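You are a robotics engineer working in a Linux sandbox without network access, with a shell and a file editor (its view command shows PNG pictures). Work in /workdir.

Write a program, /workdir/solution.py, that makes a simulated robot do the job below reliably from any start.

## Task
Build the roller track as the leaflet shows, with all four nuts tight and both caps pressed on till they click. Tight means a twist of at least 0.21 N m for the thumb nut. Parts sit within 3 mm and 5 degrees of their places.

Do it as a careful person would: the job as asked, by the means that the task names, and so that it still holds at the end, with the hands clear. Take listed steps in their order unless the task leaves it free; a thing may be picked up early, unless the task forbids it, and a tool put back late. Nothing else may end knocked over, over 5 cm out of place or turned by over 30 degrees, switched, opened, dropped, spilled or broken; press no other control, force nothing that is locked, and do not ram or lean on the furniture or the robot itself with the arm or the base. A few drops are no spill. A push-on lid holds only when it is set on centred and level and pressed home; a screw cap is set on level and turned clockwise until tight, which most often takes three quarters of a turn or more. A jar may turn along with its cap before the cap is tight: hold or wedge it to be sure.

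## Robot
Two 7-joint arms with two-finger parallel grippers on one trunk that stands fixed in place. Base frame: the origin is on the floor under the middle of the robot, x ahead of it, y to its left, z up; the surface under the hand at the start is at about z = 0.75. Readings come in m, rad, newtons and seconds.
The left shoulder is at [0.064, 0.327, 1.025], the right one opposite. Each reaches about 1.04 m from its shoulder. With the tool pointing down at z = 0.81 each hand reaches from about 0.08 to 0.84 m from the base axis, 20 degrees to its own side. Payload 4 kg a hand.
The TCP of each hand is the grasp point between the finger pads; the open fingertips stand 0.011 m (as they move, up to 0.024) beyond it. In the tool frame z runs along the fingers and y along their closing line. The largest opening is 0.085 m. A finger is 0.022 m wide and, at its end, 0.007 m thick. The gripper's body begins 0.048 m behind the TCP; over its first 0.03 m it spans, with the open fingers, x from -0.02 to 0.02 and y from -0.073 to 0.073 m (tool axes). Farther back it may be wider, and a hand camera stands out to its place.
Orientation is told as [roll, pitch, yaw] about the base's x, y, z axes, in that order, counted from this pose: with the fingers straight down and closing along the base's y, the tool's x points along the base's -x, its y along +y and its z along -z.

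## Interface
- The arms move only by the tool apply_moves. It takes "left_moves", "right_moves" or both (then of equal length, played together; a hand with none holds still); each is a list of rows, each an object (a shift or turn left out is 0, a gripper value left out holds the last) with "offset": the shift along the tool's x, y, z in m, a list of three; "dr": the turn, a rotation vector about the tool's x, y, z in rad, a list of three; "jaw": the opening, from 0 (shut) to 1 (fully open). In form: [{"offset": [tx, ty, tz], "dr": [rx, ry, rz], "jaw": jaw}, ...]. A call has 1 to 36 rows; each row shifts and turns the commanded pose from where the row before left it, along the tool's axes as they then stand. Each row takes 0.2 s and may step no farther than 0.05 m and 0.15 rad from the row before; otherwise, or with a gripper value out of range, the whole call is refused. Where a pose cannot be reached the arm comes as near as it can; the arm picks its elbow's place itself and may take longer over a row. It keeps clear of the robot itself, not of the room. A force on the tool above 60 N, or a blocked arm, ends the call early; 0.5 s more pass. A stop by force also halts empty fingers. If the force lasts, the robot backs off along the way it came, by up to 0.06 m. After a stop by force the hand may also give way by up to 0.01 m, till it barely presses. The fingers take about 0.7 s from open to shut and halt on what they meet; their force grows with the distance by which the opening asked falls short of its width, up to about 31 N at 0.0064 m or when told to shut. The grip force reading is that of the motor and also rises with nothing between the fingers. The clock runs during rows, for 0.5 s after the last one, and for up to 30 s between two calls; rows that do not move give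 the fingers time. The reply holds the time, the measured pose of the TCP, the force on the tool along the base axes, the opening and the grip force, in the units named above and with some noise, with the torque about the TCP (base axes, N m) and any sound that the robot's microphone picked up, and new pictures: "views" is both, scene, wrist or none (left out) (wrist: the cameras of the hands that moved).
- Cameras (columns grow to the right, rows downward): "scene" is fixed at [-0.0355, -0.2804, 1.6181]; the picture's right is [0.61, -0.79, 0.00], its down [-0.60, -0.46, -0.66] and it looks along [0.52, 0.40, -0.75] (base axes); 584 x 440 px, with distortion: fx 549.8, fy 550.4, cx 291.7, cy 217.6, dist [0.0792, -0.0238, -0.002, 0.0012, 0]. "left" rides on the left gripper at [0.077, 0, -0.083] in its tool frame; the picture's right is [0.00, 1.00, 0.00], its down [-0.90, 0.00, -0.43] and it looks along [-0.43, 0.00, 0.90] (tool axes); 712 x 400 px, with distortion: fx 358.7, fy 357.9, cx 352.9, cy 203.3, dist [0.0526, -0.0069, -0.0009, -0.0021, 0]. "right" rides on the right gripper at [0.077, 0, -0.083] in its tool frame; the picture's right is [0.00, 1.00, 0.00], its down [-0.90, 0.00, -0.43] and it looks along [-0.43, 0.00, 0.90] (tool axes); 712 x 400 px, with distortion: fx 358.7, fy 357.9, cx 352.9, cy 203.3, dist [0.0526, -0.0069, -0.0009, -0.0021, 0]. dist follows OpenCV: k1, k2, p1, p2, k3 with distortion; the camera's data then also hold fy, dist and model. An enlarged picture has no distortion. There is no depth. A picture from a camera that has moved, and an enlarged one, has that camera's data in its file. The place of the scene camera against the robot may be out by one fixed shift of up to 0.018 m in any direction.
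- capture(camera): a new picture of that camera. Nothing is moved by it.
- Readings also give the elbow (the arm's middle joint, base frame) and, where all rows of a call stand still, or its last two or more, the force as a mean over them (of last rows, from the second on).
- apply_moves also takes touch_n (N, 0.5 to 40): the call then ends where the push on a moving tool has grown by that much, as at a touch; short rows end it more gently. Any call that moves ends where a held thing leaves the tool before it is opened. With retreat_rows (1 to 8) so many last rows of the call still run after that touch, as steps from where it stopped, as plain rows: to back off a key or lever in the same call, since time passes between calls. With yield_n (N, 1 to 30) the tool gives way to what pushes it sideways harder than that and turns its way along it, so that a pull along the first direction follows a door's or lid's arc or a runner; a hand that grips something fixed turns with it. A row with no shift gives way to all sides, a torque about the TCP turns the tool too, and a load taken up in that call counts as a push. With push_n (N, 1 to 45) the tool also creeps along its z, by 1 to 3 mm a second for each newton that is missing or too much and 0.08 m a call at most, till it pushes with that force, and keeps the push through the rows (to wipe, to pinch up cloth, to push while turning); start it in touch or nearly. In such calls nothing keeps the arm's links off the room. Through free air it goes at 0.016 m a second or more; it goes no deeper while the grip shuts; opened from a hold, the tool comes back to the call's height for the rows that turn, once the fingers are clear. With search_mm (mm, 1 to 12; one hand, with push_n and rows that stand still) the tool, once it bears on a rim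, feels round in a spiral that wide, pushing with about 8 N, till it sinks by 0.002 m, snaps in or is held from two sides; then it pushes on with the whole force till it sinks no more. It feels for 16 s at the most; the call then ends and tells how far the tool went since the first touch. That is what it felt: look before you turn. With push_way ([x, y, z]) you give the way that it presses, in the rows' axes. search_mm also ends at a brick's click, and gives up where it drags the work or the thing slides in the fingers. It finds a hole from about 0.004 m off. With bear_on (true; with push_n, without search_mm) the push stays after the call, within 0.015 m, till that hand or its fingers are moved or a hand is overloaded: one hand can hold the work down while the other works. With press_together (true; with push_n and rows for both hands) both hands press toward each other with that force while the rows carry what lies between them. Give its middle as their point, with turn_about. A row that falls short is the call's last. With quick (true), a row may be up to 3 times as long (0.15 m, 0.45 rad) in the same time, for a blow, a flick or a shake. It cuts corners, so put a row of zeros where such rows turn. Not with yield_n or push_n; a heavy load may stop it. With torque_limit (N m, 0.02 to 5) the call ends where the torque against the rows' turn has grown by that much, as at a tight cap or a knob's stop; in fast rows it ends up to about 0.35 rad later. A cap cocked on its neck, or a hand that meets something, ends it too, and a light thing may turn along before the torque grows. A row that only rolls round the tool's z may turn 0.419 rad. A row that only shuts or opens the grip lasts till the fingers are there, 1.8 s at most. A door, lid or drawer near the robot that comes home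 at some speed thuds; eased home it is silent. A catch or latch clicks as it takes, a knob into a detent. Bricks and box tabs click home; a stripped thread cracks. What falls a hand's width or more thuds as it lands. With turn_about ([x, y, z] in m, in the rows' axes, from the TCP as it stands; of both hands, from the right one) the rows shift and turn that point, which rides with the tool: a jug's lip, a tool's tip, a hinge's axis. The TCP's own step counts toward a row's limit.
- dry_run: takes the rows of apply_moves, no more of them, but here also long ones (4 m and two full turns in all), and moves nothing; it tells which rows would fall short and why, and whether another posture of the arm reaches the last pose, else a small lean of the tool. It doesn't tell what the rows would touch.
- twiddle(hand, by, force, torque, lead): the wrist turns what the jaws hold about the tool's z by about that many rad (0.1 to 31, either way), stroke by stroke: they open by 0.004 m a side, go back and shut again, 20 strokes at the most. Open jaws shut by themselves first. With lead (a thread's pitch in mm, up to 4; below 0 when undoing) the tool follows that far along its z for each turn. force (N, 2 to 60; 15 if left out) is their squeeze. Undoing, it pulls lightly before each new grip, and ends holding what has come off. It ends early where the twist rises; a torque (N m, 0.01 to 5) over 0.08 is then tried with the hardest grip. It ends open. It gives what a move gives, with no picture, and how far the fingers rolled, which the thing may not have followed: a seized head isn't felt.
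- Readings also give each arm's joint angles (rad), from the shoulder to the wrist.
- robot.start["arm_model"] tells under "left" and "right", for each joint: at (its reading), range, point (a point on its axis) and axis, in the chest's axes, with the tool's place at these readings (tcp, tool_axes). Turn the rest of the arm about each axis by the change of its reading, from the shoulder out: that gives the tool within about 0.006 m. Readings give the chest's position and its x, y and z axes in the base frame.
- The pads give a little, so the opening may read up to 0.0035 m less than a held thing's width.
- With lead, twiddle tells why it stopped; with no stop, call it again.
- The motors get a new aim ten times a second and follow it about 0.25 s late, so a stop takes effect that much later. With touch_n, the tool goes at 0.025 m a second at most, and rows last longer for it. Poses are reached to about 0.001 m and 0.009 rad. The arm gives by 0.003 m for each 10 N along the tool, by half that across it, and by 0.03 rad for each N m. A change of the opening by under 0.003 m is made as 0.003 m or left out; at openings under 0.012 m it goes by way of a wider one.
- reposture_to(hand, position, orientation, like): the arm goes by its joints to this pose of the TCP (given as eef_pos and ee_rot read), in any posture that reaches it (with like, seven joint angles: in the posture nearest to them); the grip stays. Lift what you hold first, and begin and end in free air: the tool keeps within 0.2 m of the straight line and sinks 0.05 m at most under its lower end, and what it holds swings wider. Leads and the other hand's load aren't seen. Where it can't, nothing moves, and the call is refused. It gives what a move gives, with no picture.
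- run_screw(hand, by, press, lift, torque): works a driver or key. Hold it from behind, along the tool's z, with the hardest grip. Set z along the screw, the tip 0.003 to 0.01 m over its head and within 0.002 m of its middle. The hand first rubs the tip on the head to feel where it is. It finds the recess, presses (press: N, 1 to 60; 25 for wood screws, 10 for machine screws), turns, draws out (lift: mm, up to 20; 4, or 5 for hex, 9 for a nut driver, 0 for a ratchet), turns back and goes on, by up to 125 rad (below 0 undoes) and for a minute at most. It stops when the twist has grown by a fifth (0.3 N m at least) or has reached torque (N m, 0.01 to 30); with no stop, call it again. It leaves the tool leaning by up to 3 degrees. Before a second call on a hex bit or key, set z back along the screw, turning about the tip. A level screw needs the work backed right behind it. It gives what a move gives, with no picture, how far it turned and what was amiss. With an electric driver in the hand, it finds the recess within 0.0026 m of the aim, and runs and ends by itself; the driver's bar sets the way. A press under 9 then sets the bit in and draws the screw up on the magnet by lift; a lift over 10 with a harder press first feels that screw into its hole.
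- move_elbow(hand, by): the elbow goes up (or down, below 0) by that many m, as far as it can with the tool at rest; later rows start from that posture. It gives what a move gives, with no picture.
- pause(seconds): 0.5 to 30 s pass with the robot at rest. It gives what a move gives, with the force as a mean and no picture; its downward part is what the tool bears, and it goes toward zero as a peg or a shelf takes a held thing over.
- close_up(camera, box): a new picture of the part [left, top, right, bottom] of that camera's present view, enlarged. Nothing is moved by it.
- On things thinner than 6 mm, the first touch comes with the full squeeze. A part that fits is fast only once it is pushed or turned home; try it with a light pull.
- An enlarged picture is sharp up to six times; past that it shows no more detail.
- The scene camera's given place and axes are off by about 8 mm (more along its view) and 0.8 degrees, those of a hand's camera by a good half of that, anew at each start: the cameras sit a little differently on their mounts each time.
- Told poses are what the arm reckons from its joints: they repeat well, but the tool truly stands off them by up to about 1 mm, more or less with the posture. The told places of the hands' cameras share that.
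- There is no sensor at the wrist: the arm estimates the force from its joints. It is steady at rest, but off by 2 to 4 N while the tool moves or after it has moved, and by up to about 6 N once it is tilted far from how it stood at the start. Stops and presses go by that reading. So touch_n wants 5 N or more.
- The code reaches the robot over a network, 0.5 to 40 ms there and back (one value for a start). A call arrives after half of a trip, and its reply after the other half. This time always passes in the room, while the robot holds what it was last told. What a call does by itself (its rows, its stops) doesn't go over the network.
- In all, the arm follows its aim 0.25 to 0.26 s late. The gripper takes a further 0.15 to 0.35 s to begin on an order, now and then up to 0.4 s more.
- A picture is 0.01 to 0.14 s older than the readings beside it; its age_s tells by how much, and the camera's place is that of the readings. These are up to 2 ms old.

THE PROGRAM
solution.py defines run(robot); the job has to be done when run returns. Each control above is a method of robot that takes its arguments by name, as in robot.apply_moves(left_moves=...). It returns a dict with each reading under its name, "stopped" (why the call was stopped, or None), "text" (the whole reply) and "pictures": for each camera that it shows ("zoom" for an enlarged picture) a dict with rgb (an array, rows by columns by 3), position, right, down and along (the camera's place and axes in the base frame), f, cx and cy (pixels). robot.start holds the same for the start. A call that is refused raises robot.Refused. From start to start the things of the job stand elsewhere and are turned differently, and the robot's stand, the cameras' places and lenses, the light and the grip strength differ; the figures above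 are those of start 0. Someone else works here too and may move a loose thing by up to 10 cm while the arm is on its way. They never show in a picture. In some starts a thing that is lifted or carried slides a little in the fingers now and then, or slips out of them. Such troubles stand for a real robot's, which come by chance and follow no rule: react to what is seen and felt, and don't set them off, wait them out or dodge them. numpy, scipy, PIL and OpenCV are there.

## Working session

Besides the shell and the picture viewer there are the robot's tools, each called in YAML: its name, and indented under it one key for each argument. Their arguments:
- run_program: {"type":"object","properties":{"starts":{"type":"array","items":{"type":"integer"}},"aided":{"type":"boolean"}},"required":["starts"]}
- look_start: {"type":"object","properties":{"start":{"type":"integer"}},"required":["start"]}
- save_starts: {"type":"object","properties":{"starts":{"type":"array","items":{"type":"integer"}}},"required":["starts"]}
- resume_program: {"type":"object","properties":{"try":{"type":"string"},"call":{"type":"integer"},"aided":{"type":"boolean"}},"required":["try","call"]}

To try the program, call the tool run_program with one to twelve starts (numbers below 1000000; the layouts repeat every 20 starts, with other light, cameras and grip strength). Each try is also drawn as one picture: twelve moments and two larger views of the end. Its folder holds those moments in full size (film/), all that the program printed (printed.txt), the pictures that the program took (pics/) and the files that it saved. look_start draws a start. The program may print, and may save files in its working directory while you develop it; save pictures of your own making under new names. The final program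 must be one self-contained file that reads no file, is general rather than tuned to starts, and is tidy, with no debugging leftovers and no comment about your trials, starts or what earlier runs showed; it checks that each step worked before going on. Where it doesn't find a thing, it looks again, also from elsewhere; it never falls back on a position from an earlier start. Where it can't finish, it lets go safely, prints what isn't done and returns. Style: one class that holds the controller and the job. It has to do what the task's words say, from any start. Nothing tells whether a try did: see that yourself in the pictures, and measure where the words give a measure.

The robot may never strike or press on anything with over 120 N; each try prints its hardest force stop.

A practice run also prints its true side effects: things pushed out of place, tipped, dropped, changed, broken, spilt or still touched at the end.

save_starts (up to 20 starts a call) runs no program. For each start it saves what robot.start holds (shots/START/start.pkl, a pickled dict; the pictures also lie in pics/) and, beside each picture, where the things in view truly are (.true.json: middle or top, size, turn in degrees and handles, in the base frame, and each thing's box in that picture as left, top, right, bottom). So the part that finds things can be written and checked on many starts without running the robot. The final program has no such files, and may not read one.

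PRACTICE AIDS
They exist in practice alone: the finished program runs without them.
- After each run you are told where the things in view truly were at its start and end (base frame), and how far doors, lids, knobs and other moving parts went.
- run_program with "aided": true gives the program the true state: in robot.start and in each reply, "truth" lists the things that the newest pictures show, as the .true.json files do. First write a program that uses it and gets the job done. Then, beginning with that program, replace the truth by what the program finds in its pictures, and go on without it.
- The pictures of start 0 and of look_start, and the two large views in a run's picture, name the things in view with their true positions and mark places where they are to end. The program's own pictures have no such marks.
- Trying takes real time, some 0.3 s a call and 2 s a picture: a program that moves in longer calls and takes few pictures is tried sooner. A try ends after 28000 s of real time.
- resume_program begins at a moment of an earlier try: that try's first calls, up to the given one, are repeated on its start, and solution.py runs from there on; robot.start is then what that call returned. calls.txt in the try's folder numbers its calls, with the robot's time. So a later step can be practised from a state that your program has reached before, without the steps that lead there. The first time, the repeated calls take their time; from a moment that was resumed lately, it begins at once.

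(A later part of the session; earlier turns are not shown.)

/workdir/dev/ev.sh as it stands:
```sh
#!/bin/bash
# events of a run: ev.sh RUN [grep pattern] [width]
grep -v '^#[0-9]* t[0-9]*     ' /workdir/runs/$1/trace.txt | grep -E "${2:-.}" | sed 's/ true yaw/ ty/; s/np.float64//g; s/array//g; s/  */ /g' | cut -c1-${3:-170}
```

run_program:
  starts: [80,81,82,83,85,89,90,93,96,1019]
  aided: true

```text
start 80: the program ran to its end; ended at 2684 s after 1347 calls; force stops 0; side effects: none; picture: runs/021_start80/film.png
truly, at the start (base frame, m): track frame middle [0.51, 0.125, 0.797], turned -90.0 degrees; steel roller middle [0.32, 0.425, 0.774], turned 0.0 degrees; steel roller middle [0.374, 0.425, 0.774], turned 0.0 degrees; steel roller middle [0.428, 0.425, 0.774], turned 0.0 degrees; steel roller middle [0.482, 0.425, 0.774], turned 0.0 degrees; steel roller middle [0.536, 0.425, 0.774], turned 0.0 degrees; steel roller middle [0.59, 0.425, 0.774], turned 0.0 degrees; guide rail middle [0.37, 0.13, 0.765], turned -90.0 degrees; guide rail middle [0.318, 0.13, 0.765], turned -90.0 degrees; end stop middle [0.378, -0.102, 0.773], turned -101.0 degrees; thumb nut middle [0.363, -0.17, 0.766], turned 109.0 degrees; thumb nut middle [0.626, -0.27, 0.762], turned -45.0 degrees; peg cap middle [0.657, -0.069, 0.758], turned 140.0 degrees; thumb nut middle [0.579, -0.155, 0.766], turned 29.0 degrees; thumb nut middle [0.506, -0.291, 0.758], turned 33.0 degrees; peg cap middle [0.551, -0.252, 0.766], turned 159.0 degrees
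truly, at the end (base frame, m): track frame middle [0.51, 0.125, 0.797], turned -90.0 degrees; steel roller middle [0.509, 0.264, 0.792], turned -90.0 degrees; steel roller middle [0.508, 0.214, 0.792], turned -90.0 degrees; steel roller middle [0.509, 0.165, 0.792], turned -90.0 degrees; steel roller middle [0.509, 0.065, 0.792], turned -90.0 degrees; steel roller middle [0.51, 0.015, 0.792], turned -90.0 degrees; steel roller middle [0.51, 0.115, 0.792], turned -90.0 degrees; guide rail middle [0.424, 0.14, 0.805], turned -90.0 degrees; guide rail middle [0.595, 0.141, 0.805], turned -90.0 degrees; end stop middle [0.509, -0.029, 0.813], turned -90.0 degrees; thumb nut middle [0.595, 0.04, 0.826], turned 67.0 degrees; thumb nut middle [0.595, 0.24, 0.826], turned -153.0 degrees; thumb nut middle [0.425, 0.24, 0.826], turned 131.0 degrees; peg cap middle [0.555, -0.028, 0.836], turned 164.0 degrees; marker pen middle [0.605, 0.625, 0.759], turned 7.0 degrees; new tape roll middle [0.605, 0.715, 0.774], turned -90.0 degrees
762 the left hand did not get where it was going (stopped in row 7 (le
1068 the thumb nut does not go into its seat
1300 the thumb nut does not sit in the fingers as it should
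1528 the right hand did not get where it was going (stopped in row 19 
1628 the left hand did not get where it was going (None)
1709 the left hand did not get where it was going (None)
1799 the left hand did not get where it was going (None)
1802 the left hand did not get where it was going (stopped in row 6 (l
1967 the right hand did not get where it was going (stopped in row 4 (
2295 the fingers did not close on the end stop as they should
2366 the fingers did not close on the end stop as they should
sim 2684.2 real 4379 calls 1347

start 81: the program ran to its end; ended at 1475 s after 820 calls; force stops 0; side effects: none; picture: runs/021_start81/film.png
truly, at the start (base frame, m): track frame middle [0.56, 0.075, 0.797], turned -90.0 degrees; steel roller middle [0.37, 0.375, 0.774], turned 0.0 degrees; steel roller middle [0.424, 0.375, 0.774], turned 0.0 degrees; steel roller middle [0.478, 0.375, 0.774], turned 0.0 degrees; steel roller middle [0.532, 0.375, 0.774], turned 0.0 degrees; steel roller middle [0.586, 0.375, 0.774], turned 0.0 degrees; steel roller middle [0.64, 0.375, 0.774], turned 0.0 degrees; guide rail middle [0.42, 0.08, 0.765], turned -90.0 degrees; guide rail middle [0.368, 0.08, 0.765], turned -90.0 degrees; end stop middle [0.709, -0.176, 0.77], turned -93.0 degrees; thumb nut middle [0.457, -0.142, 0.766], turned 144.0 degrees; thumb nut middle [0.652, -0.26, 0.766], turned 10.0 degrees; peg cap middle [0.538, -0.161, 0.766], turned 3.0 degrees; thumb nut middle [0.399, -0.242, 0.766], turned 150.0 degrees; thumb nut middle [0.463, -0.342, 0.758], turned 98.0 degrees; peg cap middle [0.381, -0.296, 0.766], turned -102.0 degrees
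truly, at the end (base frame, m): track frame middle [0.56, 0.075, 0.797], turned -90.0 degrees; steel roller middle [0.558, 0.215, 0.792], turned -90.0 degrees; steel roller middle [0.56, 0.165, 0.792], turned -90.0 degrees; steel roller middle [0.561, 0.115, 0.792], turned -90.0 degrees; steel roller middle [0.56, 0.015, 0.792], turned -90.0 degrees; steel roller middle [0.56, -0.034, 0.792], turned -90.0 degrees; steel roller middle [0.56, 0.065, 0.792], turned -90.0 degrees; guide rail middle [0.475, 0.09, 0.805], turned -90.0 degrees; guide rail middle [0.646, 0.091, 0.805], turned -90.0 degrees; end stop middle [0.56, -0.078, 0.813], turned -90.0 degrees; thumb nut middle [0.475, -0.01, 0.826], turned -114.0 degrees; thumb nut middle [0.475, 0.19, 0.826], turned -43.0 degrees; peg cap middle [0.515, -0.078, 0.836], turned 85.0 degrees; thumb nut middle [0.645, -0.01, 0.826], turned -64.0 degrees; thumb nut middle [0.645, 0.19, 0.826], turned 142.0 degrees; peg cap middle [0.605, -0.078, 0.836], turned -74.0 degrees
765 the fingers did not close on the thumb nut as they should
1147 the right hand did not get where it was going (stopped in row 4 (
sim 1475.4 real 2578 calls 820

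start 82: the program ran to its end; ended at 1765 s after 881 calls; force stops 0; side effects: none; picture: runs/021_start82/film.png
truly, at the start (base frame, m): track frame middle [0.71, -0.025, 0.797], turned -90.0 degrees; steel roller middle [0.52, 0.275, 0.774], turned 0.0 degrees; steel roller middle [0.574, 0.275, 0.774], turned 0.0 degrees; steel roller middle [0.628, 0.275, 0.774], turned 0.0 degrees; steel roller middle [0.682, 0.275, 0.774], turned 0.0 degrees; steel roller middle [0.736, 0.275, 0.774], turned 0.0 degrees; steel roller middle [0.79, 0.275, 0.774], turned 0.0 degrees; guide rail middle [0.57, -0.02, 0.765], turned -90.0 degrees; guide rail middle [0.518, -0.02, 0.765], turned -90.0 degrees; end stop middle [0.685, -0.248, 0.773], turned -90.0 degrees; thumb nut middle [0.585, -0.252, 0.766], turned 115.0 degrees; thumb nut middle [0.69, -0.36, 0.766], turned -49.0 degrees; peg cap middle [0.702, -0.288, 0.766], turned -146.0 degrees; thumb nut middle [0.858, -0.209, 0.758], turned -102.0 degrees; thumb nut middle [0.765, -0.439, 0.758], turned -4.0 degrees; peg cap middle [0.688, -0.432, 0.758], turned 7.0 degrees
truly, at the end (base frame, m): track frame middle [0.615, -0.019, 0.797], turned -87.0 degrees; steel roller middle [0.608, 0.12, 0.792], turned -87.0 degrees; steel roller middle [0.611, 0.071, 0.792], turned -87.0 degrees; steel roller middle [0.612, 0.021, 0.792], turned -87.0 degrees; steel roller middle [0.62, -0.079, 0.792], turned 94.0 degrees; steel roller middle [0.624, -0.129, 0.792], turned -86.0 degrees; steel roller middle [0.617, -0.029, 0.792], turned 93.0 degrees; guide rail middle [0.699, 0.001, 0.805], turned -87.0 degrees; guide rail middle [0.529, -0.009, 0.805], turned -87.0 degrees; end stop middle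 [0.625, -0.171, 0.813], turned -87.0 degrees; thumb nut middle [0.535, -0.109, 0.826], turned 77.0 degrees; thumb nut middle [0.705, -0.099, 0.826], turned -29.0 degrees; peg cap middle [0.579, -0.175, 0.836], turned 122.0 degrees; thumb nut middle [0.523, 0.09, 0.826], turned -61.0 degrees; thumb nut middle [0.693, 0.101, 0.826], turned 33.0 degrees; peg cap middle [0.669, -0.169, 0.836], turned 28.0 degrees
truly, parts that move: used tissue carton first short base flap turns from 90 (shut) to 0 (open) degrees: -8.8 at the start, -8.8 to -8.8 on the way, -8.8 at the end; flat sock carton first long base flap turns from 90 (shut) to 0 (open) degrees: 0 at the start, 0 to 0 on the way, 0 at the end
sim 1765.2 real 3246 calls 881

start 83: the program ran to its end; ended at 2190 s after 1035 calls; force stops 0; side effects: none; picture: runs/021_start83/film.png
truly, at the start (base frame, m): track frame middle [0.66, 0.075, 0.797], turned -90.0 degrees; steel roller middle [0.47, 0.375, 0.774], turned 0.0 degrees; steel roller middle [0.524, 0.375, 0.774], turned 0.0 degrees; steel roller middle [0.578, 0.375, 0.774], turned 0.0 degrees; steel roller middle [0.632, 0.375, 0.774], turned 0.0 degrees; steel roller middle [0.686, 0.375, 0.774], turned 0.0 degrees; steel roller middle [0.74, 0.375, 0.774], turned 0.0 degrees; guide rail middle [0.52, 0.08, 0.765], turned -90.0 degrees; guide rail middle [0.468, 0.08, 0.765], turned -90.0 degrees; end stop middle [0.762, -0.13, 0.773], turned 90.0 degrees; thumb nut middle [0.512, -0.131, 0.766], turned -175.0 degrees; thumb nut middle [0.699, -0.341, 0.758], turned 95.0 degrees; peg cap middle [0.481, -0.236, 0.766], turned 161.0 degrees; thumb nut middle [0.607, -0.159, 0.766], turned 169.0 degrees; thumb nut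 middle [0.465, -0.111, 0.766], turned -138.0 degrees; peg cap middle [0.79, -0.328, 0.758], turned -158.0 degrees
truly, at the end (base frame, m): track frame middle [0.573, 0.077, 0.797], turned -88.0 degrees; steel roller middle [0.571, 0.217, 0.792], turned -88.0 degrees; steel roller middle [0.572, 0.167, 0.792], turned -88.0 degrees; steel roller middle [0.573, 0.117, 0.792], turned -88.0 degrees; steel roller middle [0.577, 0.017, 0.792], turned -88.0 degrees; steel roller middle [0.579, -0.033, 0.792], turned -88.0 degrees; steel roller middle [0.575, 0.067, 0.792], turned -88.0 degrees; guide rail middle [0.488, 0.088, 0.805], turned -88.0 degrees; guide rail middle [0.658, 0.095, 0.805], turned -88.0 degrees; end stop middle [0.579, -0.076, 0.813], turned 92.0 degrees; thumb nut middle [0.491, -0.011, 0.826], turned 60.0 degrees; thumb nut middle [0.661, -0.006, 0.826], turned 175.0 degrees; peg cap middle [0.533, -0.078, 0.836], turned 75.0 degrees; thumb nut middle [0.655, 0.194, 0.826], turned 155.0 degrees; thumb nut middle [0.485, 0.189, 0.826], turned 34.0 degrees; peg cap middle [0.623, -0.075, 0.836], turned -171.0 degrees
truly, parts that move: flat cup carton second long base flap turns from 90 (shut) to 0 (open) degrees: 0 at the start, 0 to 0 on the way, 0 at the end
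893 the fingers did not close on the thumb nut as they should
1319 the thumb nut could not be turned the right way up
1845 the thumb nut is not in its seat
sim 2189.7 real 3649 calls 1035

start 85: the program ran to its end; ended at 1276 s after 691 calls; force stops 0; side effects: none; picture: runs/021_start85/film.png
truly, at the start (base frame, m): track frame middle [0.668, 0.078, 0.797], turned -90.0 degrees; steel roller middle [0.479, 0.379, 0.774], turned 0.0 degrees; steel roller middle [0.533, 0.379, 0.774], turned 0.0 degrees; steel roller middle [0.587, 0.378, 0.774], turned 0.0 degrees; steel roller middle [0.641, 0.378, 0.774], turned 0.0 degrees; steel roller middle [0.695, 0.378, 0.774], turned 0.0 degrees; steel roller middle [0.749, 0.378, 0.774], turned 0.0 degrees; guide rail middle [0.528, 0.084, 0.765], turned -90.0 degrees; guide rail middle [0.476, 0.084, 0.765], turned -90.0 degrees; end stop middle [0.793, -0.232, 0.771], turned -145.0 degrees; thumb nut middle [0.705, -0.126, 0.766], turned 81.0 degrees; thumb nut middle [0.566, -0.312, 0.766], turned 12.0 degrees; peg cap middle [0.509, -0.09, 0.766], turned 51.0 degrees; thumb nut middle [0.556, -0.151, 0.766], turned 119.0 degrees; thumb nut middle [0.751, -0.338, 0.758], turned -25.0 degrees; peg cap middle [0.453, -0.191, 0.766], turned 79.0 degrees
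truly, at the end (base frame, m): track frame middle [0.575, 0.078, 0.797], turned -90.0 degrees; steel roller middle [0.576, 0.218, 0.792], turned -90.0 degrees; steel roller middle [0.576, 0.167, 0.792], turned -90.0 degrees; steel roller middle [0.576, 0.118, 0.792], turned -90.0 degrees; steel roller middle [0.577, 0.018, 0.792], turned -90.0 degrees; steel roller middle [0.576, -0.032, 0.792], turned -90.0 degrees; steel roller middle [0.577, 0.067, 0.792], turned -90.0 degrees; guide rail middle [0.489, 0.092, 0.805], turned -90.0 degrees; guide rail middle [0.659, 0.092, 0.805], turned -90.0 degrees; end stop middle [0.576, -0.076, 0.813], turned -90.0 degrees; thumb nut middle [0.49, 0.193, 0.826], turned 8.0 degrees; thumb nut middle [0.66, -0.007, 0.826], turned 54.0 degrees; peg cap middle [0.53, -0.075, 0.836], turned -142.0 degrees; thumb nut middle [0.49, -0.007, 0.826], turned 171.0 degrees; thumb nut middle [0.66, 0.193, 0.826], turned -25.0 degrees; peg cap middle [0.62, -0.075, 0.836], turned 87.0 degrees
sim 1276.0 real 2352 calls 691

start 89: the program ran to its end; ended at 1929 s after 988 calls; force stops 0; side effects: none; picture: runs/021_start89/film.png
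truly, at the start (base frame, m): track frame middle [0.664, 0.079, 0.797], turned -90.0 degrees; steel roller middle [0.475, 0.38, 0.774], turned 0.0 degrees; steel roller middle [0.529, 0.38, 0.774], turned 0.0 degrees; steel roller middle [0.583, 0.379, 0.774], turned 0.0 degrees; steel roller middle [0.637, 0.379, 0.774], turned 0.0 degrees; steel roller middle [0.691, 0.379, 0.774], turned 0.0 degrees; steel roller middle [0.745, 0.379, 0.774], turned 0.0 degrees; guide rail middle [0.524, 0.085, 0.765], turned -90.0 degrees; guide rail middle [0.472, 0.085, 0.765], turned -90.0 degrees; end stop middle [0.809, -0.215, 0.76], turned 170.0 degrees; thumb nut middle [0.548, -0.172, 0.766], turned -54.0 degrees; thumb nut middle [0.476, -0.278, 0.766], turned -139.0 degrees; peg cap middle [0.492, -0.149, 0.766], turned 29.0 degrees; thumb nut middle [0.699, -0.186, 0.766], turned 85.0 degrees; thumb nut middle [0.453, -0.215, 0.766], turned -44.0 degrees; peg cap middle [0.48, -0.341, 0.758], turned 67.0 degrees
truly, at the end (base frame, m): track frame middle [0.572, 0.082, 0.797], turned -88.0 degrees; steel roller middle [0.568, 0.222, 0.792], turned -88.0 degrees; steel roller middle [0.569, 0.172, 0.792], turned -88.0 degrees; steel roller middle [0.571, 0.122, 0.792], turned -88.0 degrees; steel roller middle [0.578, -0.028, 0.792], turned -88.0 degrees; steel roller middle [0.575, 0.023, 0.792], turned -88.0 degrees; steel roller middle [0.574, 0.072, 0.792], turned -88.0 degrees; guide rail middle [0.657, 0.099, 0.805], turned -88.0 degrees; guide rail middle [0.485, 0.095, 0.805], turned -88.0 degrees; end stop middle [0.577, -0.071, 0.813], turned 92.0 degrees; thumb nut middle [0.49, -0.006, 0.826], turned 30.0 degrees; thumb nut middle [0.653, 0.2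, 0.826], turned -97.0 degrees; peg cap middle [0.532, -0.072, 0.836], turned 130.0 degrees; thumb nut middle [0.483, 0.194, 0.826], turned 11.0 degrees; thumb nut middle [0.66, 0.0, 0.826], turned -28.0 degrees; peg cap middle [0.622, -0.069, 0.836], turned -3.0 degrees
truly, parts that move: flat cup carton second long base flap turns from 90 (shut) to 0 (open) degrees: 0 at the start, 0 to 0 on the way, 0 at the end; flat sock carton first short base flap turns from 90 (shut) to 0 (open) degrees: 0 at the start, 0 to 0 on the way, 0 at the end; flat cup carton first short base flap turns from 90 (shut) to 0 (open) degrees: 0.1 at the start, 0.1 to 0.1 on the way, 0.1 at the end; flat tea carton first short base flap turns from 90 (shut) to 0 (open) degrees: 0.1 at the start, 0.1 to 0.1 on the way, 0.1 at the end
1329 the end stop is not where it was
1501 the end stop is not where it was
1613 the end stop is not where it was
sim 1928.7 real 3274 calls 988

start 90: the program ran to its end; ended at 988 s after 514 calls; force stops 0; side effects: none; picture: runs/021_start90/film.png
truly, at the start (base frame, m): track frame middle [0.56, 0.125, 0.797], turned -90.0 degrees; steel roller middle [0.37, 0.425, 0.774], turned 0.0 degrees; steel roller middle [0.424, 0.425, 0.774], turned 0.0 degrees; steel roller middle [0.478, 0.425, 0.774], turned 0.0 degrees; steel roller middle [0.532, 0.425, 0.774], turned 0.0 degrees; steel roller middle [0.586, 0.425, 0.774], turned 0.0 degrees; steel roller middle [0.64, 0.425, 0.774], turned 0.0 degrees; guide rail middle [0.42, 0.13, 0.765], turned -90.0 degrees; guide rail middle [0.368, 0.13, 0.765], turned -90.0 degrees; end stop middle [0.535, -0.098, 0.773], turned -90.0 degrees; thumb nut middle [0.411, -0.125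, 0.766], turned 9.0 degrees; thumb nut middle [0.478, -0.228, 0.766], turned 28.0 degrees; peg cap middle [0.517, -0.16, 0.766], turned 104.0 degrees; thumb nut middle [0.556, -0.141, 0.766], turned -73.0 degrees; thumb nut middle [0.469, -0.289, 0.758], turned 45.0 degrees; peg cap middle [0.655, -0.208, 0.766], turned -101.0 degrees
truly, at the end (base frame, m): track frame middle [0.56, 0.125, 0.797], turned -90.0 degrees; steel roller middle [0.558, 0.265, 0.792], turned -90.0 degrees; steel roller middle [0.558, 0.215, 0.792], turned -90.0 degrees; steel roller middle [0.559, 0.113, 0.815], turned 177.0 degrees; steel roller middle [0.56, 0.015, 0.792], turned -90.0 degrees; steel roller middle [0.559, 0.065, 0.792], turned -90.0 degrees; steel roller middle [0.558, 0.165, 0.792], turned -90.0 degrees; guide rail middle [0.487, 0.212, 0.812], turned -93.0 degrees; guide rail middle [0.368, 0.13, 0.765], turned -90.0 degrees; end stop middle [0.535, -0.098, 0.773], turned -90.0 degrees; thumb nut middle [0.411, -0.125, 0.766], turned 9.0 degrees; thumb nut middle [0.478, -0.228, 0.766], turned 28.0 degrees; peg cap middle [0.517, -0.16, 0.766], turned 104.0 degrees; thumb nut middle [0.556, -0.141, 0.766], turned -73.0 degrees; thumb nut middle [0.469, -0.289, 0.758], turned 45.0 degrees; peg cap middle [0.655, -0.208, 0.766], turned -101.0 degrees
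541 the roller is not where it was
584 no loose roller is in sight
686 the roller is not where it was
786 the roller does not go into its seat
869 the roller is not where it was
968 the roller does not go into its seat
Not done: 4 of 6 rollers.
Not done: 2 of 2 guide rails.
Not done: 4 of 4 thumb nuts.
Not done: 1 of 1 end stops.
Not done: 2 of 2 caps.
sim 988.1 real 1802 calls 514

start 93: the program ran to its end; ended at 1659 s after 840 calls; force stops 0; side effects: rt nut on the floor; picture: runs/021_start93/film.png
truly, at the start (base frame, m): track frame middle [0.56, 0.025, 0.797], turned -90.0 degrees; steel roller middle [0.37, 0.325, 0.774], turned 0.0 degrees; steel roller middle [0.424, 0.325, 0.774], turned 0.0 degrees; steel roller middle [0.478, 0.325, 0.774], turned 0.0 degrees; steel roller middle [0.532, 0.325, 0.774], turned 0.0 degrees; steel roller middle [0.586, 0.325, 0.774], turned 0.0 degrees; steel roller middle [0.64, 0.325, 0.774], turned 0.0 degrees; guide rail middle [0.42, 0.03, 0.765], turned -90.0 degrees; guide rail middle [0.368, 0.03, 0.765], turned -90.0 degrees; end stop middle [0.691, -0.25, 0.765], turned 176.0 degrees; thumb nut middle [0.455, -0.218, 0.766], turned 174.0 degrees; thumb nut middle [0.353, -0.276, 0.766], turned -136.0 degrees; peg cap middle [0.415, -0.205, 0.766], turned 78.0 degrees; thumb nut middle [0.539, -0.233, 0.766], turned 148.0 degrees; thumb nut middle [0.434, -0.391, 0.758], turned -125.0 degrees; peg cap middle [0.356, -0.359, 0.766], turned 39.0 degrees
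truly, at the end (base frame, m): track frame middle [0.56, 0.025, 0.797], turned -90.0 degrees; steel roller middle [0.559, 0.165, 0.792], turned 90.0 degrees; steel roller middle [0.56, 0.115, 0.792], turned -90.0 degrees; steel roller middle [0.561, 0.065, 0.792], turned 90.0 degrees; steel roller middle [0.56, -0.036, 0.792], turned -90.0 degrees; steel roller middle [0.56, -0.085, 0.792], turned -90.0 degrees; steel roller middle [0.559, 0.015, 0.792], turned -90.0 degrees; guide rail middle [0.475, 0.04, 0.805], turned -90.0 degrees; guide rail middle [0.645, 0.039, 0.805], turned -90.0 degrees; end stop middle [0.691, -0.25, 0.765], turned 176.0 degrees; thumb nut middle [0.475, -0.06, 0.826], turned -82.0 degrees; peg cap middle [0.415, -0.205, 0.766], turned 78.0 degrees; thumb nut middle [0.645, -0.06, 0.826], turned -119.0 degrees; thumb nut middle [0.475, 0.14, 0.826], turned 158.0 degrees; peg cap middle [0.356, -0.359, 0.766], turned 39.0 degrees; marker pen middle [0.655, 0.525, 0.759], turned 7.0 degrees
1164 no loose thumb nut is in sight
1204 no loose thumb nut is in sight
1264 no loose thumb nut is in sight
1329 no loose thumb nut is in sight
1391 no loose thumb nut is in sight
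1449 no loose thumb nut is in sight
1505 no loose thumb nut is in sight
1570 no loose thumb nut is in sight
1631 no loose thumb nut is in sight
Not done: 4 of 4 thumb nuts.
Not done: 1 of 1 end stops.
Not done: 2 of 2 caps.
sim 1658.8 real 2859 calls 840

start 96: the program ran to its end; ended at 1489 s after 773 calls; force stops 0; side effects: none; picture: runs/021_start96/film.png
truly, at the start (base frame, m): track frame middle [0.614, -0.008, 0.797], turned -90.0 degrees; steel roller middle [0.425, 0.293, 0.774], turned 0.0 degrees; steel roller middle [0.479, 0.293, 0.774], turned 0.0 degrees; steel roller middle [0.533, 0.292, 0.774], turned 0.0 degrees; steel roller middle [0.587, 0.292, 0.774], turned 0.0 degrees; steel roller middle [0.641, 0.292, 0.774], turned 0.0 degrees; steel roller middle [0.695, 0.292, 0.774], turned 0.0 degrees; guide rail middle [0.474, -0.002, 0.765], turned -90.0 degrees; guide rail middle [0.422, -0.002, 0.765], turned -90.0 degrees; end stop middle [0.589, -0.231, 0.773], turned -90.0 degrees; thumb nut middle [0.66, -0.288, 0.766], turned 180.0 degrees; thumb nut middle [0.556, -0.381, 0.766], turned -73.0 degrees; peg cap middle [0.581, -0.293, 0.766], turned 88.0 degrees; thumb nut middle [0.461, -0.252, 0.766], turned 172.0 degrees; thumb nut middle [0.406, -0.336, 0.766], turned 95.0 degrees; peg cap middle [0.428, -0.438, 0.758], turned 172.0 degrees
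truly, at the end (base frame, m): track frame middle [0.614, -0.007, 0.797], turned -90.0 degrees; steel roller middle [0.614, 0.133, 0.792], turned -90.0 degrees; steel roller middle [0.613, 0.083, 0.792], turned -90.0 degrees; steel roller middle [0.614, 0.033, 0.792], turned -90.0 degrees; steel roller middle [0.613, -0.067, 0.792], turned -90.0 degrees; steel roller middle [0.614, -0.117, 0.792], turned -90.0 degrees; steel roller middle [0.614, -0.017, 0.792], turned -90.0 degrees; guide rail middle [0.53, 0.007, 0.805], turned -90.0 degrees; guide rail middle [0.698, 0.008, 0.805], turned -90.0 degrees; end stop middle [0.614, -0.16, 0.813], turned -90.0 degrees; thumb nut middle [0.699, 0.108, 0.826], turned 28.0 degrees; thumb nut middle [0.699, -0.092, 0.826], turned 55.0 degrees; peg cap middle [0.57, -0.16, 0.836], turned 117.0 degrees; thumb nut middle [0.529, -0.092, 0.826], turned -81.0 degrees; thumb nut middle [0.529, 0.108, 0.826], turned 36.0 degrees; peg cap middle [0.66, -0.16, 0.836], turned 156.0 degrees
truly, parts that move: flat cup carton first short base flap turns from 90 (shut) to 0 (open) degrees: 0.1 at the start, 0.1 to 0.1 on the way, 0.1 at the end; flat sock carton first short base flap turns from 90 (shut) to 0 (open) degrees: 0 at the start, 0 to 0 on the way, 0 at the end; used tissue carton first short base flap turns from 90 (shut) to 0 (open) degrees: -8.8 at the start, -8.8 to -8.8 on the way, -8.8 at the end; flat tea carton first short base flap turns from 90 (shut) to 0 (open) degrees: 0.1 at the start, 0.1 to 0.1 on the way, 0.1 at the end; flat biscuit carton first short base flap turns from 90 (shut) to 0 (open) degrees: 0.1 at the start, 0.1 to 0.1 on the way, 0.1 at the end; flat sock carton first long base flap turns from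 90 (shut) to 0 (open) degrees: 0 at the start, 0 to 0 on the way, 0 at the end; flat cup carton second long base flap turns from 90 (shut) to 0 (open) degrees: 0 at the start, 0 to 0 on the way, 0 at the end; flat sock carton second long base flap turns from 90 (shut) to 0 (open) degrees: -0 at the start, -0 to -0 on the way, -0 at the end
sim 1489.3 real 2756 calls 773

start 1019: the program ran to its end; ended at 1701 s after 885 calls; force stops 0; side effects: none; picture: runs/021_start1019/film.png
truly, at the start (base frame, m): track frame middle [0.61, 0.075, 0.797], turned -90.0 degrees; steel roller middle [0.42, 0.375, 0.774], turned 0.0 degrees; steel roller middle [0.474, 0.375, 0.774], turned 0.0 degrees; steel roller middle [0.528, 0.375, 0.774], turned 0.0 degrees; steel roller middle [0.582, 0.375, 0.774], turned 0.0 degrees; steel roller middle [0.636, 0.375, 0.774], turned 0.0 degrees; steel roller middle [0.69, 0.375, 0.774], turned 0.0 degrees; guide rail middle [0.47, 0.08, 0.765], turned -90.0 degrees; guide rail middle [0.418, 0.08, 0.765], turned -90.0 degrees; end stop middle [0.524, -0.174, 0.773], turned 91.0 degrees; thumb nut middle [0.755, -0.031, 0.758], turned -67.0 degrees; thumb nut middle [0.445, -0.308, 0.766], turned -151.0 degrees; peg cap middle [0.692, -0.201, 0.766], turned -120.0 degrees; thumb nut middle [0.455, -0.12, 0.766], turned -24.0 degrees; thumb nut middle [0.395, -0.168, 0.766], turned 101.0 degrees; peg cap middle [0.593, -0.351, 0.758], turned -1.0 degrees
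truly, at the end (base frame, m): track frame middle [0.57, 0.075, 0.797], turned -89.0 degrees; steel roller middle [0.569, 0.215, 0.792], turned -89.0 degrees; steel roller middle [0.569, 0.165, 0.792], turned -89.0 degrees; steel roller middle [0.569, 0.115, 0.792], turned -89.0 degrees; steel roller middle [0.572, 0.015, 0.792], turned -89.0 degrees; steel roller middle [0.571, -0.035, 0.792], turned -89.0 degrees; steel roller middle [0.569, 0.065, 0.792], turned 91.0 degrees; guide rail middle [0.655, 0.09, 0.805], turned -89.0 degrees; guide rail middle [0.484, 0.089, 0.805], turned -89.0 degrees; end stop middle [0.573, -0.078, 0.813], turned -90.0 degrees; thumb nut middle [0.486, -0.011, 0.826], turned -80.0 degrees; thumb nut middle [0.653, 0.191, 0.826], turned -110.0 degrees; peg cap middle [0.527, -0.079, 0.836], turned -31.0 degrees; thumb nut middle [0.483, 0.189, 0.826], turned -13.0 degrees; thumb nut middle [0.656, -0.009, 0.826], turned 131.0 degrees; peg cap middle [0.617, -0.077, 0.836], turned -35.0 degrees
truly, parts that move: used tissue carton first long base flap turns from 90 (shut) to 0 (open) degrees: -9.8 at the start, -9.8 to -9.8 on the way, -9.8 at the end; flat sock carton first long base flap turns from 90 (shut) to 0 (open) degrees: 0 at the start, 0 to 0 on the way, 0 at the end; flat cup carton second long base flap turns from 90 (shut) to 0 (open) degrees: 0 at the start, 0 to 0 on the way, 0 at the end
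1064 the end stop is not where it was
1398 the cap is not where it was
1479 the fingers did not close on the cap as they should
1567 the left hand did not get where it was going (stopped in row 1 (l
sim 1701.3 real 2954 calls 885
```

```bash
cd /workdir; f(){ sed 's/ true yaw/ ty/; s/np.float64//g; s/array//g; s/  */ /g; s/the force on the tool changed by as much as was asked for/TOUCH/' | cut -c1-${1:-260}; }; dev/ev.sh 021_start80 'TROUBLE|loose' 220 | grep -v 'loose \[\]'; for n in $(grep -n 'TROUBLE the .* hand did not' runs/021_start80/trace.txt | cut -d: -f1); do sed -n "$((n-2)),$((n-1))p" runs/021_start80/trace.txt | f 330; echo; done
```

```text
#61 t109 loose [(' nut', [0.625, -0.27, 0.762], [-0.65, 0.0, 0.76])]
#179 t306 TROUBLE INJECTED drop of guide rail row 4
#209 t342 loose [('rail', [0.449, 0.14, 0.814], [-0.0, -0.0, 1.0]), (' nut', [0.625, -0.27, 0.762], [-0.65, 0.0, 0.76])]
#219 t385 TROUBLE INJECTED drop of guide rail row 0
#249 t423 loose [('rail', [0.451, 0.139, 0.813], [0.0, -0.0, 1.0]), (' nut', [0.625, -0.271, 0.761], [-0.65, 0.0, 0.76])]
#259 t467 TROUBLE INJECTED drop of guide rail row 0
#289 t507 loose [('rail', [0.45, 0.139, 0.815], [0.0, -0.0, 1.0]), (' nut', [0.625, -0.27, 0.762], [-0.65, 0.0, 0.76])]
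#299 t551 TROUBLE INJECTED drop of guide rail row 2
#329 t589 loose [(' nut', [0.625, -0.27, 0.763], [-0.65, 0.0, 0.76])]
#377 t681 TROUBLE INJECTED drop of thumb nut row 3
#407 t719 loose [(' nut', [0.541, -0.091, 0.767], [-0.0, 0.0, -1.0]), (' nut', [0.625, -0.27, 0.762], [-0.65, 0.0, 0.76])]
#416 t762 TROUBLE the left hand did not get where it was going (stopped in row 7 (left hand): the held thing left the tool; the commanded pose is now the measured one)
#446 t798 loose [(' nut', [0.541, -0.091, 0.767], [-0.0, 0.0, -1.0]), (' nut', [0.625, -0.271, 0.761], [-0.65, 0.0, 0.76])]
#456 t842 TROUBLE INJECTED drop of thumb nut row 3
#486 t878 loose [(' nut', [0.348, -0.22, 0.767], [-0.0, 0.0, -1.0]), (' nut', [0.541, -0.091, 0.767], [-0.0, 0.0, -1.0]), (' nut', [0.625, -0.271, 0.761], [-0.65, 0.0, 0.76])]
#516 t955 TROUBLE INJECTED drop of thumb nut row 2
#546 t992 loose [(' nut', [0.541, -0.091, 0.767], [-0.0, 0.0, -1.0]), (' nut', [0.348, -0.22, 0.768], [-0.0, 0.0, -1.0]), (' nut', [0.467, -0.276, 0.759], [-0.34, 0.0, 0.94])]
#571 t1068 TROUBLE the thumb nut does not go into its seat
#608 t1116 loose [(' nut', [0.541, -0.091, 0.767], [-0.0, 0.0, -1.0]), (' nut', [0.348, -0.219, 0.768], [-0.0, 0.0, -1.0]), (' nut', [0.465, -0.277, 0.759], [-0.38, 0.0, 0.92])]
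#619 t1165 TROUBLE INJECTED drop of thumb nut row 2
#649 t1203 loose [(' nut', [0.348, -0.219, 0.767], [-0.0, 0.0, -1.0]), (' nut', [0.541, -0.091, 0.767], [-0.0, 0.0, -1.0]), (' nut', [0.487, -0.37, 0.765], [-1.0, 0.0, -0.0])]
#678 t1300 TROUBLE the thumb nut does not sit in the fingers as it should
#715 t1355 loose [(' nut', [0.541, -0.091, 0.767], [-0.0, 0.0, -1.0]), (' nut', [0.348, -0.219, 0.768], [-0.0, 0.0, -1.0]), (' nut', [0.497, -0.178, 0.773], [-1.0, 0.0, 0.0])]
#763 t1528 TROUBLE the right hand did not get where it was going (stopped in row 19 (right hand): the held thing left the tool; the commanded pose is now the measured one)
#793 t1565 loose [(' nut', [0.348, -0.22, 0.768], [-0.0, 0.0, -1.0]), (' nut', [0.476, -0.11, 0.768], [-0.0, 0.0, -1.0])]
#811 t1628 TROUBLE the left hand did not get where it was going (None)
#841 t1673 loose [(' nut', [0.476, -0.11, 0.767], [-0.0, 0.0, -1.0]), (' nut', [0.371, -0.189, 0.772], [-1.0, 0.0, -0.0])]
#850 t1709 TROUBLE the left hand did not get where it was going (None)
#887 t1761 loose [(' nut', [0.476, -0.11, 0.766], [-0.0, 0.0, -1.0]), (' nut', [0.371, -0.189, 0.772], [-1.0, 0.0, -0.0])]
#896 t1799 TROUBLE the left hand did not get where it was going (None)
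#898 t1802 TROUBLE the left hand did not get where it was going (stopped in row 6 (left hand): the held thing left the tool; the commanded pose is now the measured one)
#927 t1846 loose [(' nut', [0.476, -0.11, 0.767], [-0.0, 0.0, -1.0])]
#973 t1967 TROUBLE the right hand did not get where it was going (stopped in row 4 (right hand): the held thing left the tool; the commanded pose is now the measured one)
#1004 t2006 loose [(' nut', [0.543, -0.147, 0.768], [-0.65, 0.0, 0.76])]
#1034 t2080 TROUBLE INJECTED drop of end stop row 4
#1086 t2219 TROUBLE INJECTED drop of end stop row 3
#1116 t2261 loose [('stop', [0.51, -0.039, 0.843], [-0.0, 1.0, 0.0])]
#1122 t2295 TROUBLE the fingers did not close on the end stop as they should
#1153 t2331 loose [('stop', [0.51, -0.039, 0.843], [-0.0, 1.0, 0.0])]
#1159 t2366 TROUBLE the fingers did not close on the end stop as they should
#1190 t2404 loose [('stop', [0.509, -0.029, 0.814], [-0.0, -0.0, 1.0])]
#1200 t2433 TROUBLE INJECTED drop of end stop row 0
#1231 t2474 loose [('stop', [0.509, -0.029, 0.814], [-0.0, -0.0, 1.0])]
#1241 t2502 TROUBLE INJECTED drop of end stop row 0
#1272 t2546 loose [('stop', [0.509, -0.028, 0.814], [-0.0, -0.0, 1.0])]
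#415 t760 apply l [ 0.3623 -0.1703 0.8069] [0.01 0. 0.39] F [0.5, -1.8, -0.6] Mz -0.14 w 0.028 q [ 0.7 1. -0.7 1.3 0.7 1.1 1.3] 
#416 t762 apply l [ 0.377 -0.1201 0.9028] [0. 0. 0.85] F [1.1, -1.6, 0.7] Mz -0.08 w 0.0 q [ 0.6 0.8 -0.7 1.3 0.5 1.2 1. ] heard: thud | stopped in row 7 (left hand): the held thing left the tool; the commanded pose is now the measured one

#762 t1524 apply r [ 0.5502 -0.1006 0.804 ] [ 0. 0.87 -0.8 ] F [0.7, 0.1, 0.8] Mz 0.22 w 0.0276 q [-0.2 1.3 -0.8 0.9 0. 1.5 2.1] 
#763 t1528 apply r [ 0.5515 -0.1305 0.9025] [-0.65 0.13 -2.64] F [0.3, 1.6, -0.3] Mz 0.2 w 0.0 q [-0.2 0.8 -0.4 1.4 -0.4 1.2 0.6] heard: thud | stopped in row 19 (right hand): the held thing left the tool; the commanded pose is now the measured one

#810 t1628 apply l [ 0.3473 -0.1787 0.9042] [ 0.4 0.83 -2.31] F [0.2, -1.7, -0.7] Mz 0.19 w 0.0596 q [ 1.6 0.9 0.3 1.3 0.7 1.2 -2.4] 
#811 t1628 apply l [ 0.3466 -0.1783 0.8938] [ 0.4 0.83 -2.3 ] F [-0.1, -2.9, 0.3] Mz 0.32 w 0.0596 q [ 1.6 0.9 0.3 1.3 0.7 1.2 -2.4] left hand out of reach, approached as far as the arm can: row 1 (row 1: the arm would meet the other arm; short by 0.019 m and 0.0 rad)

#849 t1704 apply l [ 0.3575 -0.1965 0.8074] [-0. -0.52 0.52] F [0.7, -1.8, -0.5] Mz -0.15 w 0.028 q [ 1.1 1.1 -0.6 1.1 1. 1.4 0.8] 
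#850 t1709 apply l [ 0.3569 -0.1948 0.9033] [-0.75 0.56 2.39] F [-0.4, -2.0, 0.0] Mz 0.18 w 0.028 q [ 1.4 1. -0.2 1.2 1. 1.4 -1.4] left hand out of reach, approached as far as the arm can: row 22 (row 22: the arm would meet the other arm; short by 0.0 m and 0.105 rad)

#895 t1792 apply l [ 0.3574 -0.1961 0.8065] [ 0. -0.52 0.51] F [-0.1, -1.6, 1.1] Mz -0.08 w 0.028 q [ 1.1 1.1 -0.5 1.1 1. 1.4 0.9] 
#896 t1799 apply l [ 0.3568 -0.1938 0.9029] [-0.7 0.69 2.51] F [0.4, -2.1, -0.6] Mz 0.17 w 0.028 q [ 1.2 1.1 -0.7 1.2 1.4 1.7 -1.7] left hand out of reach, approached as far as the arm can: row 23 (row 23: the arm would meet the other arm; short by 0.0 m and 0.052 rad)

#897 t1800 pause r [ 0.3404 -0.4802 1.0302] [ 0. 0. -1.57] F [-1.1, -0.7, -0.5] Mz 0.09 w 0.0852 q [-1.2 0.1 -0.7 1.8 0.1 1.2 2. ] 
#898 t1802 apply l [ 0.3576 -0.1942 0.9035] [-0.8 0.2 2.09] F [0.6, -1.6, 1.9] Mz 0.28 w 0.0 q [ 1.1 1.1 -0.8 1.2 1.4 1.7 -1. ] heard: thud | stopped in row 6 (left hand): the held thing left the tool; the commanded pose is now the measured one

#972 t1966 apply r [ 0.5377 -0.1433 0.9036] [ 0. 1.05 -0.78] F [1.1, -0.1, 1.4] Mz 0.28 w 0.0268 q [-0.3 1.3 -0.8 0.9 -0.1 1.8 2.1] 
#973 t1967 apply r [ 0.5377 -0.1428 0.807 ] [ 0. 1.06 -0.78] F [0.7, 1.7, 1.5] Mz 0.43 w 0.0 q [-0.3 1.4 -0.8 0.8 -0. 1.7 2.2] heard: thud | stopped in row 4 (right hand): the held thing left the tool; the commanded pose is now the measured one
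```

```bash
cd /workdir; dev/ev.sh 021_start90 'TROUBLE|loose|review F|survey|confirm' 200 | grep -v 'loose \[\]' | head -50
```

```text
#61 t110 survey frame [0.5594 0.1238 0.7582] z[0. 0. 1.] x[1. 0.003] err [-0.6 -1.2 0.7] ty -90.0 tilt 0 [('rolle', [0.7, 0.69, 0.65, 0.62, 0.56, 0.49]), ('guide', [0.88, 0.85]), ('thumb', [0.82, 0.81
#79 t161 confirm True sup 0.82 [-0.4 -0.2 0.8] roller [0.5596 0.0138 0.7931] z[ 1. -0. -0.01] x[-0.012 -0. ] err [ 0.6 -1.2 1.1] ty -90.0 tilt 90
#97 t186 confirm True sup 0.89 [-1. -0.1 0.8] roller [0.5591 0.0642 0.793 ] z[ 1. 0. -0.01] x[-0.008 -0. ] err [ 0.1 -0.8 1. ] ty 92.0 tilt 90
#115 t211 confirm True sup 0.86 [ 0.1 -0.7 0.7] roller [0.5596 0.1135 0.793 ] z[ 1. 0.01 -0.01] x[-0.012 -0. ] err [ 0.6 -1.5 1. ] ty -90.0 tilt 90
#133 t235 confirm True sup 0.89 [-1.6 -0.3 0.7] roller [0.5584 0.1635 0.793 ] z[ 1. 0. -0.01] x[-0.005 -0. ] err [ 0.4 -1.5 1. ] ty -90.0 tilt 90
#151 t260 confirm True sup 0.83 [-1.3 -0.1 0.8] roller [0.5587 0.2135 0.793 ] z[ 1. 0. -0.01] x[-0.007 -0. ] err [ 0.7 -1.5 1. ] ty -90.0 tilt 90
#169 t284 confirm True sup 0.89 [-1.5 -0.3 1.1] roller [0.5588 0.2635 0.7933] z[ 1. 0. -0.] x[-0.004 0. ] err [ 0.8 -0.5 1.3] ty -90.0 tilt 90
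#179 t300 TROUBLE INJECTED drop of guide rail row 4
#209 t338 survey frame [0.5589 0.1238 0.7582] z[0. 0. 1.] x[ 1. -0.001] err [-1.1 -1.2 0.7] ty -90.0 tilt 0 [('rolle', []), ('guide', [0.87, 0.87]), ('thumb', [0.82, 0.82, 0.81, 0.8]), ('end s', [0.89
#209 t338 loose [('rail', [0.502, 0.14, 0.811], [-0.0, -0.0, 1.0])]
#219 t383 TROUBLE INJECTED drop of guide rail row 2
#249 t419 survey frame [0.5594 0.1242 0.7582] z[0. 0. 1.] x[1. 0.003] err [-0.6 -0.8 0.7] ty -90.0 tilt 0 [('rolle', []), ('guide', [0.9, 0.89]), ('thumb', [0.83, 0.81, 0.81, 0.8]), ('end s', [0.86]),
#249 t419 loose [('rail', [0.515, 0.14, 0.811], [0.0, 0.0, 1.0])]
#259 t464 TROUBLE INJECTED drop of guide rail row 1
#289 t503 review False sup 0.35 [-0.1 -0.3 0. ] roller [0.559 0.0138 0.7922] z[1. 0. 0.] x[0.005 0. ] err [-0. -1.2 0.2] ty -90.0 tilt 90
#289 t503 review False sup 0.27 [ 0.2 0.4 -0.2] roller [0.5593 0.0645 0.7921] z[1. 0.01 0. ] x[0.004 0. ] err [ 0.3 -0.5 0.1] ty -90.0 tilt 90
#289 t503 review False sup 0.35 [-0. 0.4 -0.5] roller [0.559 0.1145 0.7917] z[ 1. -0. 0.] x[0.004 0. ] err [ 0. -0.5 -0.3] ty -90.0 tilt 90
#289 t503 review False sup 0.34 [-0.9 0.1 -0.4] roller [0.5581 0.1642 0.7918] z[ 1. -0. -0.] x[-0.001 0. ] err [ 0.1 -0.8 -0.2] ty -90.0 tilt 90
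#289 t503 review False sup 0.36 [-0.9 0.1 -0.2] roller [0.5581 0.2142 0.792 ] z[1. 0. 0.] x[0.003 0. ] err [ 0.1 -0.8 0. ] ty -90.0 tilt 90
#289 t503 review False sup 0.39 [-0.9 0.3 -0.6] roller [0.5582 0.2644 0.7916] z[ 1. 0. -0.01] x[-0.01 -0. ] err [ 0.2 0.4 -0.4] ty -90.0 tilt 90
#289 t503 survey frame [0.5591 0.1241 0.7582] z[0. 0. 1.] x[1. 0.] err [-0.9 -0.9 0.7] ty -90.0 tilt 0 [('rolle', [0.51, 0.5, 0.45]), ('guide', [0.87, 0.87]), ('thumb', [0.84, 0.84, 0.84, 0.82]), ('en
#289 t503 loose [('rail', [0.488, 0.138, 0.811], [0.0, 0.0, 1.0])]
#294 t541 TROUBLE the roller is not where it was
#325 t584 review False sup 0.39 [-0.8 0.1 -0.3] roller [0.5579 0.0643 0.7919] z[1. 0.01 0.02] x[0.016 0. ] err [-1.1 -0.7 -0.1] ty -90.0 tilt 90
#325 t584 review False sup 0.41 [-0.2 0. -0.4] roller [0.5586 0.1142 0.7919] z[1. 0. 0.02] x[0.016 0. ] err [-0.4 -0.8 -0.1] ty -90.0 tilt 90
#325 t584 review False sup 0.37 [-1.1 -0.1 -0.5] roller [0.5577 0.164 0.7917] z[1. 0. 0.01] x[0.011 0. ] err [-0.3 -1. -0.3] ty -90.0 tilt 90
#325 t584 review False sup 0.34 [-0.9 -0.3 -0.6] roller [0.5579 0.2139 0.7916] z[1. 0. 0.01] x[ 0.014 -0. ] err [-0.1 -1.1 -0.4] ty -90.0 tilt 90
#325 t584 review False sup 0.38 [-0.2 0. -0.7] roller [0.5587 0.2641 0.7915] z[ 1. 0.01 -0.01] x[-0.007 0. ] err [ 0.7 0.1 -0.5] ty -90.0 tilt 90
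#325 t584 survey frame [0.5588 0.1241 0.7582] z[0. 0. 1.] x[ 1. -0.] err [-1.2 -0.9 0.7] ty -90.0 tilt 0 [('rolle', []), ('guide', [0.87, 0.86]), ('thumb', [0.84, 0.83, 0.83, 0.8]), ('end s', [0.89]),
#325 t584 loose [('rail', [0.488, 0.138, 0.811], [-0.0, 0.0, 1.0])]
#325 t584 TROUBLE no loose roller is in sight
#355 t651 review False sup 0.34 [ 0.4 -1.2 -0.9] roller [0.5605 0.0128 0.7913] z[ 1. -0. -0.] x[-0.004 -0. ] err [ 1.5 -2.2 -0.7] ty -90.0 tilt 90
#355 t651 review False sup 0.30 [-0.1 -0.4 -0.8] roller [0.5598 0.0636 0.7914] z[ 1. 0. -0.01] x[-0.007 -0. ] err [ 0.8 -1.4 -0.6] ty -90.0 tilt 90
#355 t651 review False sup 0.32 [-0.3 -0.3 -0.5] roller [0.5594 0.1137 0.7917] z[ 1. 0. -0.01] x[-0.007 -0. ] err [ 0.4 -1.3 -0.3] ty -90.0 tilt 90
#355 t651 review False sup 0.30 [-1.3 -0.1 -0.4] roller [0.5582 0.1639 0.7918] z[ 1. 0. -0.] x[-0.005 -0. ] err [ 0.2 -1.1 -0.2] ty -90.0 tilt 90
#355 t651 review False sup 0.32 [-0.7 -0.3 -0.5] roller [0.5585 0.2137 0.7918] z[ 1. 0. -0.01] x[-0.006 -0. ] err [ 0.5 -1.3 -0.2] ty -90.0 tilt 90
#355 t651 review False sup 0.38 [-0.9 0.1 -1.1] roller [0.5582 0.264 0.7911] z[ 1. 0. -0.01] x[-0.01 -0. ] err [ 0.2 0. -0.9] ty -90.0 tilt 90
#355 t651 survey frame [0.5596 0.124 0.7582] z[0. 0. 1.] x[1. 0.004] err [-0.4 -1. 0.7] ty -90.0 tilt 0 [('rolle', [0.47, 0.47]), ('guide', [0.9, 0.82]), ('thumb', [0.79, 0.77, 0.76, 0.73]), ('end s',
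#355 t651 loose [('ller', [0.555, 0.06, 0.833], [-1.0, 0.0, 0.0]), ('ller', [0.555, 0.014, 0.832], [-1.0, 0.0, -0.0]), ('rail', [0.487, 0.138, 0.81], [0.0, 0.0, 1.0])]
#358 t686 TROUBLE the roller is not where it was
#389 t728 review False sup 0.37 [ 0.6 -0.4 -0.3] roller [0.5598 0.0137 0.7919] z[ 1. 0.01 -0.01] x[-0.007 0. ] err [ 0.8 -1.3 -0.1] ty -90.0 tilt 90
#389 t728 review False sup 0.25 [-0.1 0.1 -0.5] roller [0.5589 0.0642 0.7917] z[ 1. 0.01 -0.01] x[-0.007 0. ] err [-0.1 -0.8 -0.3] ty -90.0 tilt 90
#389 t728 review False sup 0.32 [ 0.1 0.1 -0.5] roller [0.5591 0.1142 0.7917] z[ 1. 0.01 -0.01] x[-0.006 -0. ] err [ 0.1 -0.8 -0.3] ty -90.0 tilt 90
#389 t728 review False sup 0.31 [-1.7 0.1 -0.5] roller [0.5572 0.1642 0.7917] z[ 1. -0. 0.01] x[0.006 0. ] err [-0.8 -0.8 -0.3] ty -90.0 tilt 90
#389 t728 review False sup 0.32 [-1. 0.6 -0.3] roller [0.5578 0.2147 0.7919] z[ 1. -0. -0.] x[-0.003 -0. ] err [-0.2 -0.3 -0.1] ty -90.0 tilt 90
#389 t728 review False sup 0.39 [-0.4 -0.1 -0.7] roller [0.5583 0.264 0.7915] z[ 1. 0. -0.01] x[-0.01 -0. ] err [ 0.3 -0. -0.5] ty -90.0 tilt 90
#389 t728 survey frame [0.5589 0.1241 0.7582] z[0. 0. 1.] x[1. 0.002] err [-1.1 -0.9 0.7] ty -90.0 tilt 0 [('rolle', [0.56, 0.51, 0.48]), ('guide', [0.87, 0.86]), ('thumb', [0.83, 0.83, 0.83, 0.8]), (
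#389 t728 loose [('rail', [0.487, 0.138, 0.811], [0.0, 0.0, 1.0])]
#412 t786 TROUBLE the roller does not go into its seat
#448 t833 review False sup 0.41 [1.1 0.1 1.4] roller [0.5603 0.1143 0.7937] z[ 1. -0. -0.] x[-0.003 0. ] err [ 1.3 0.3 -21.3] ty 178.0 tilt 76
```

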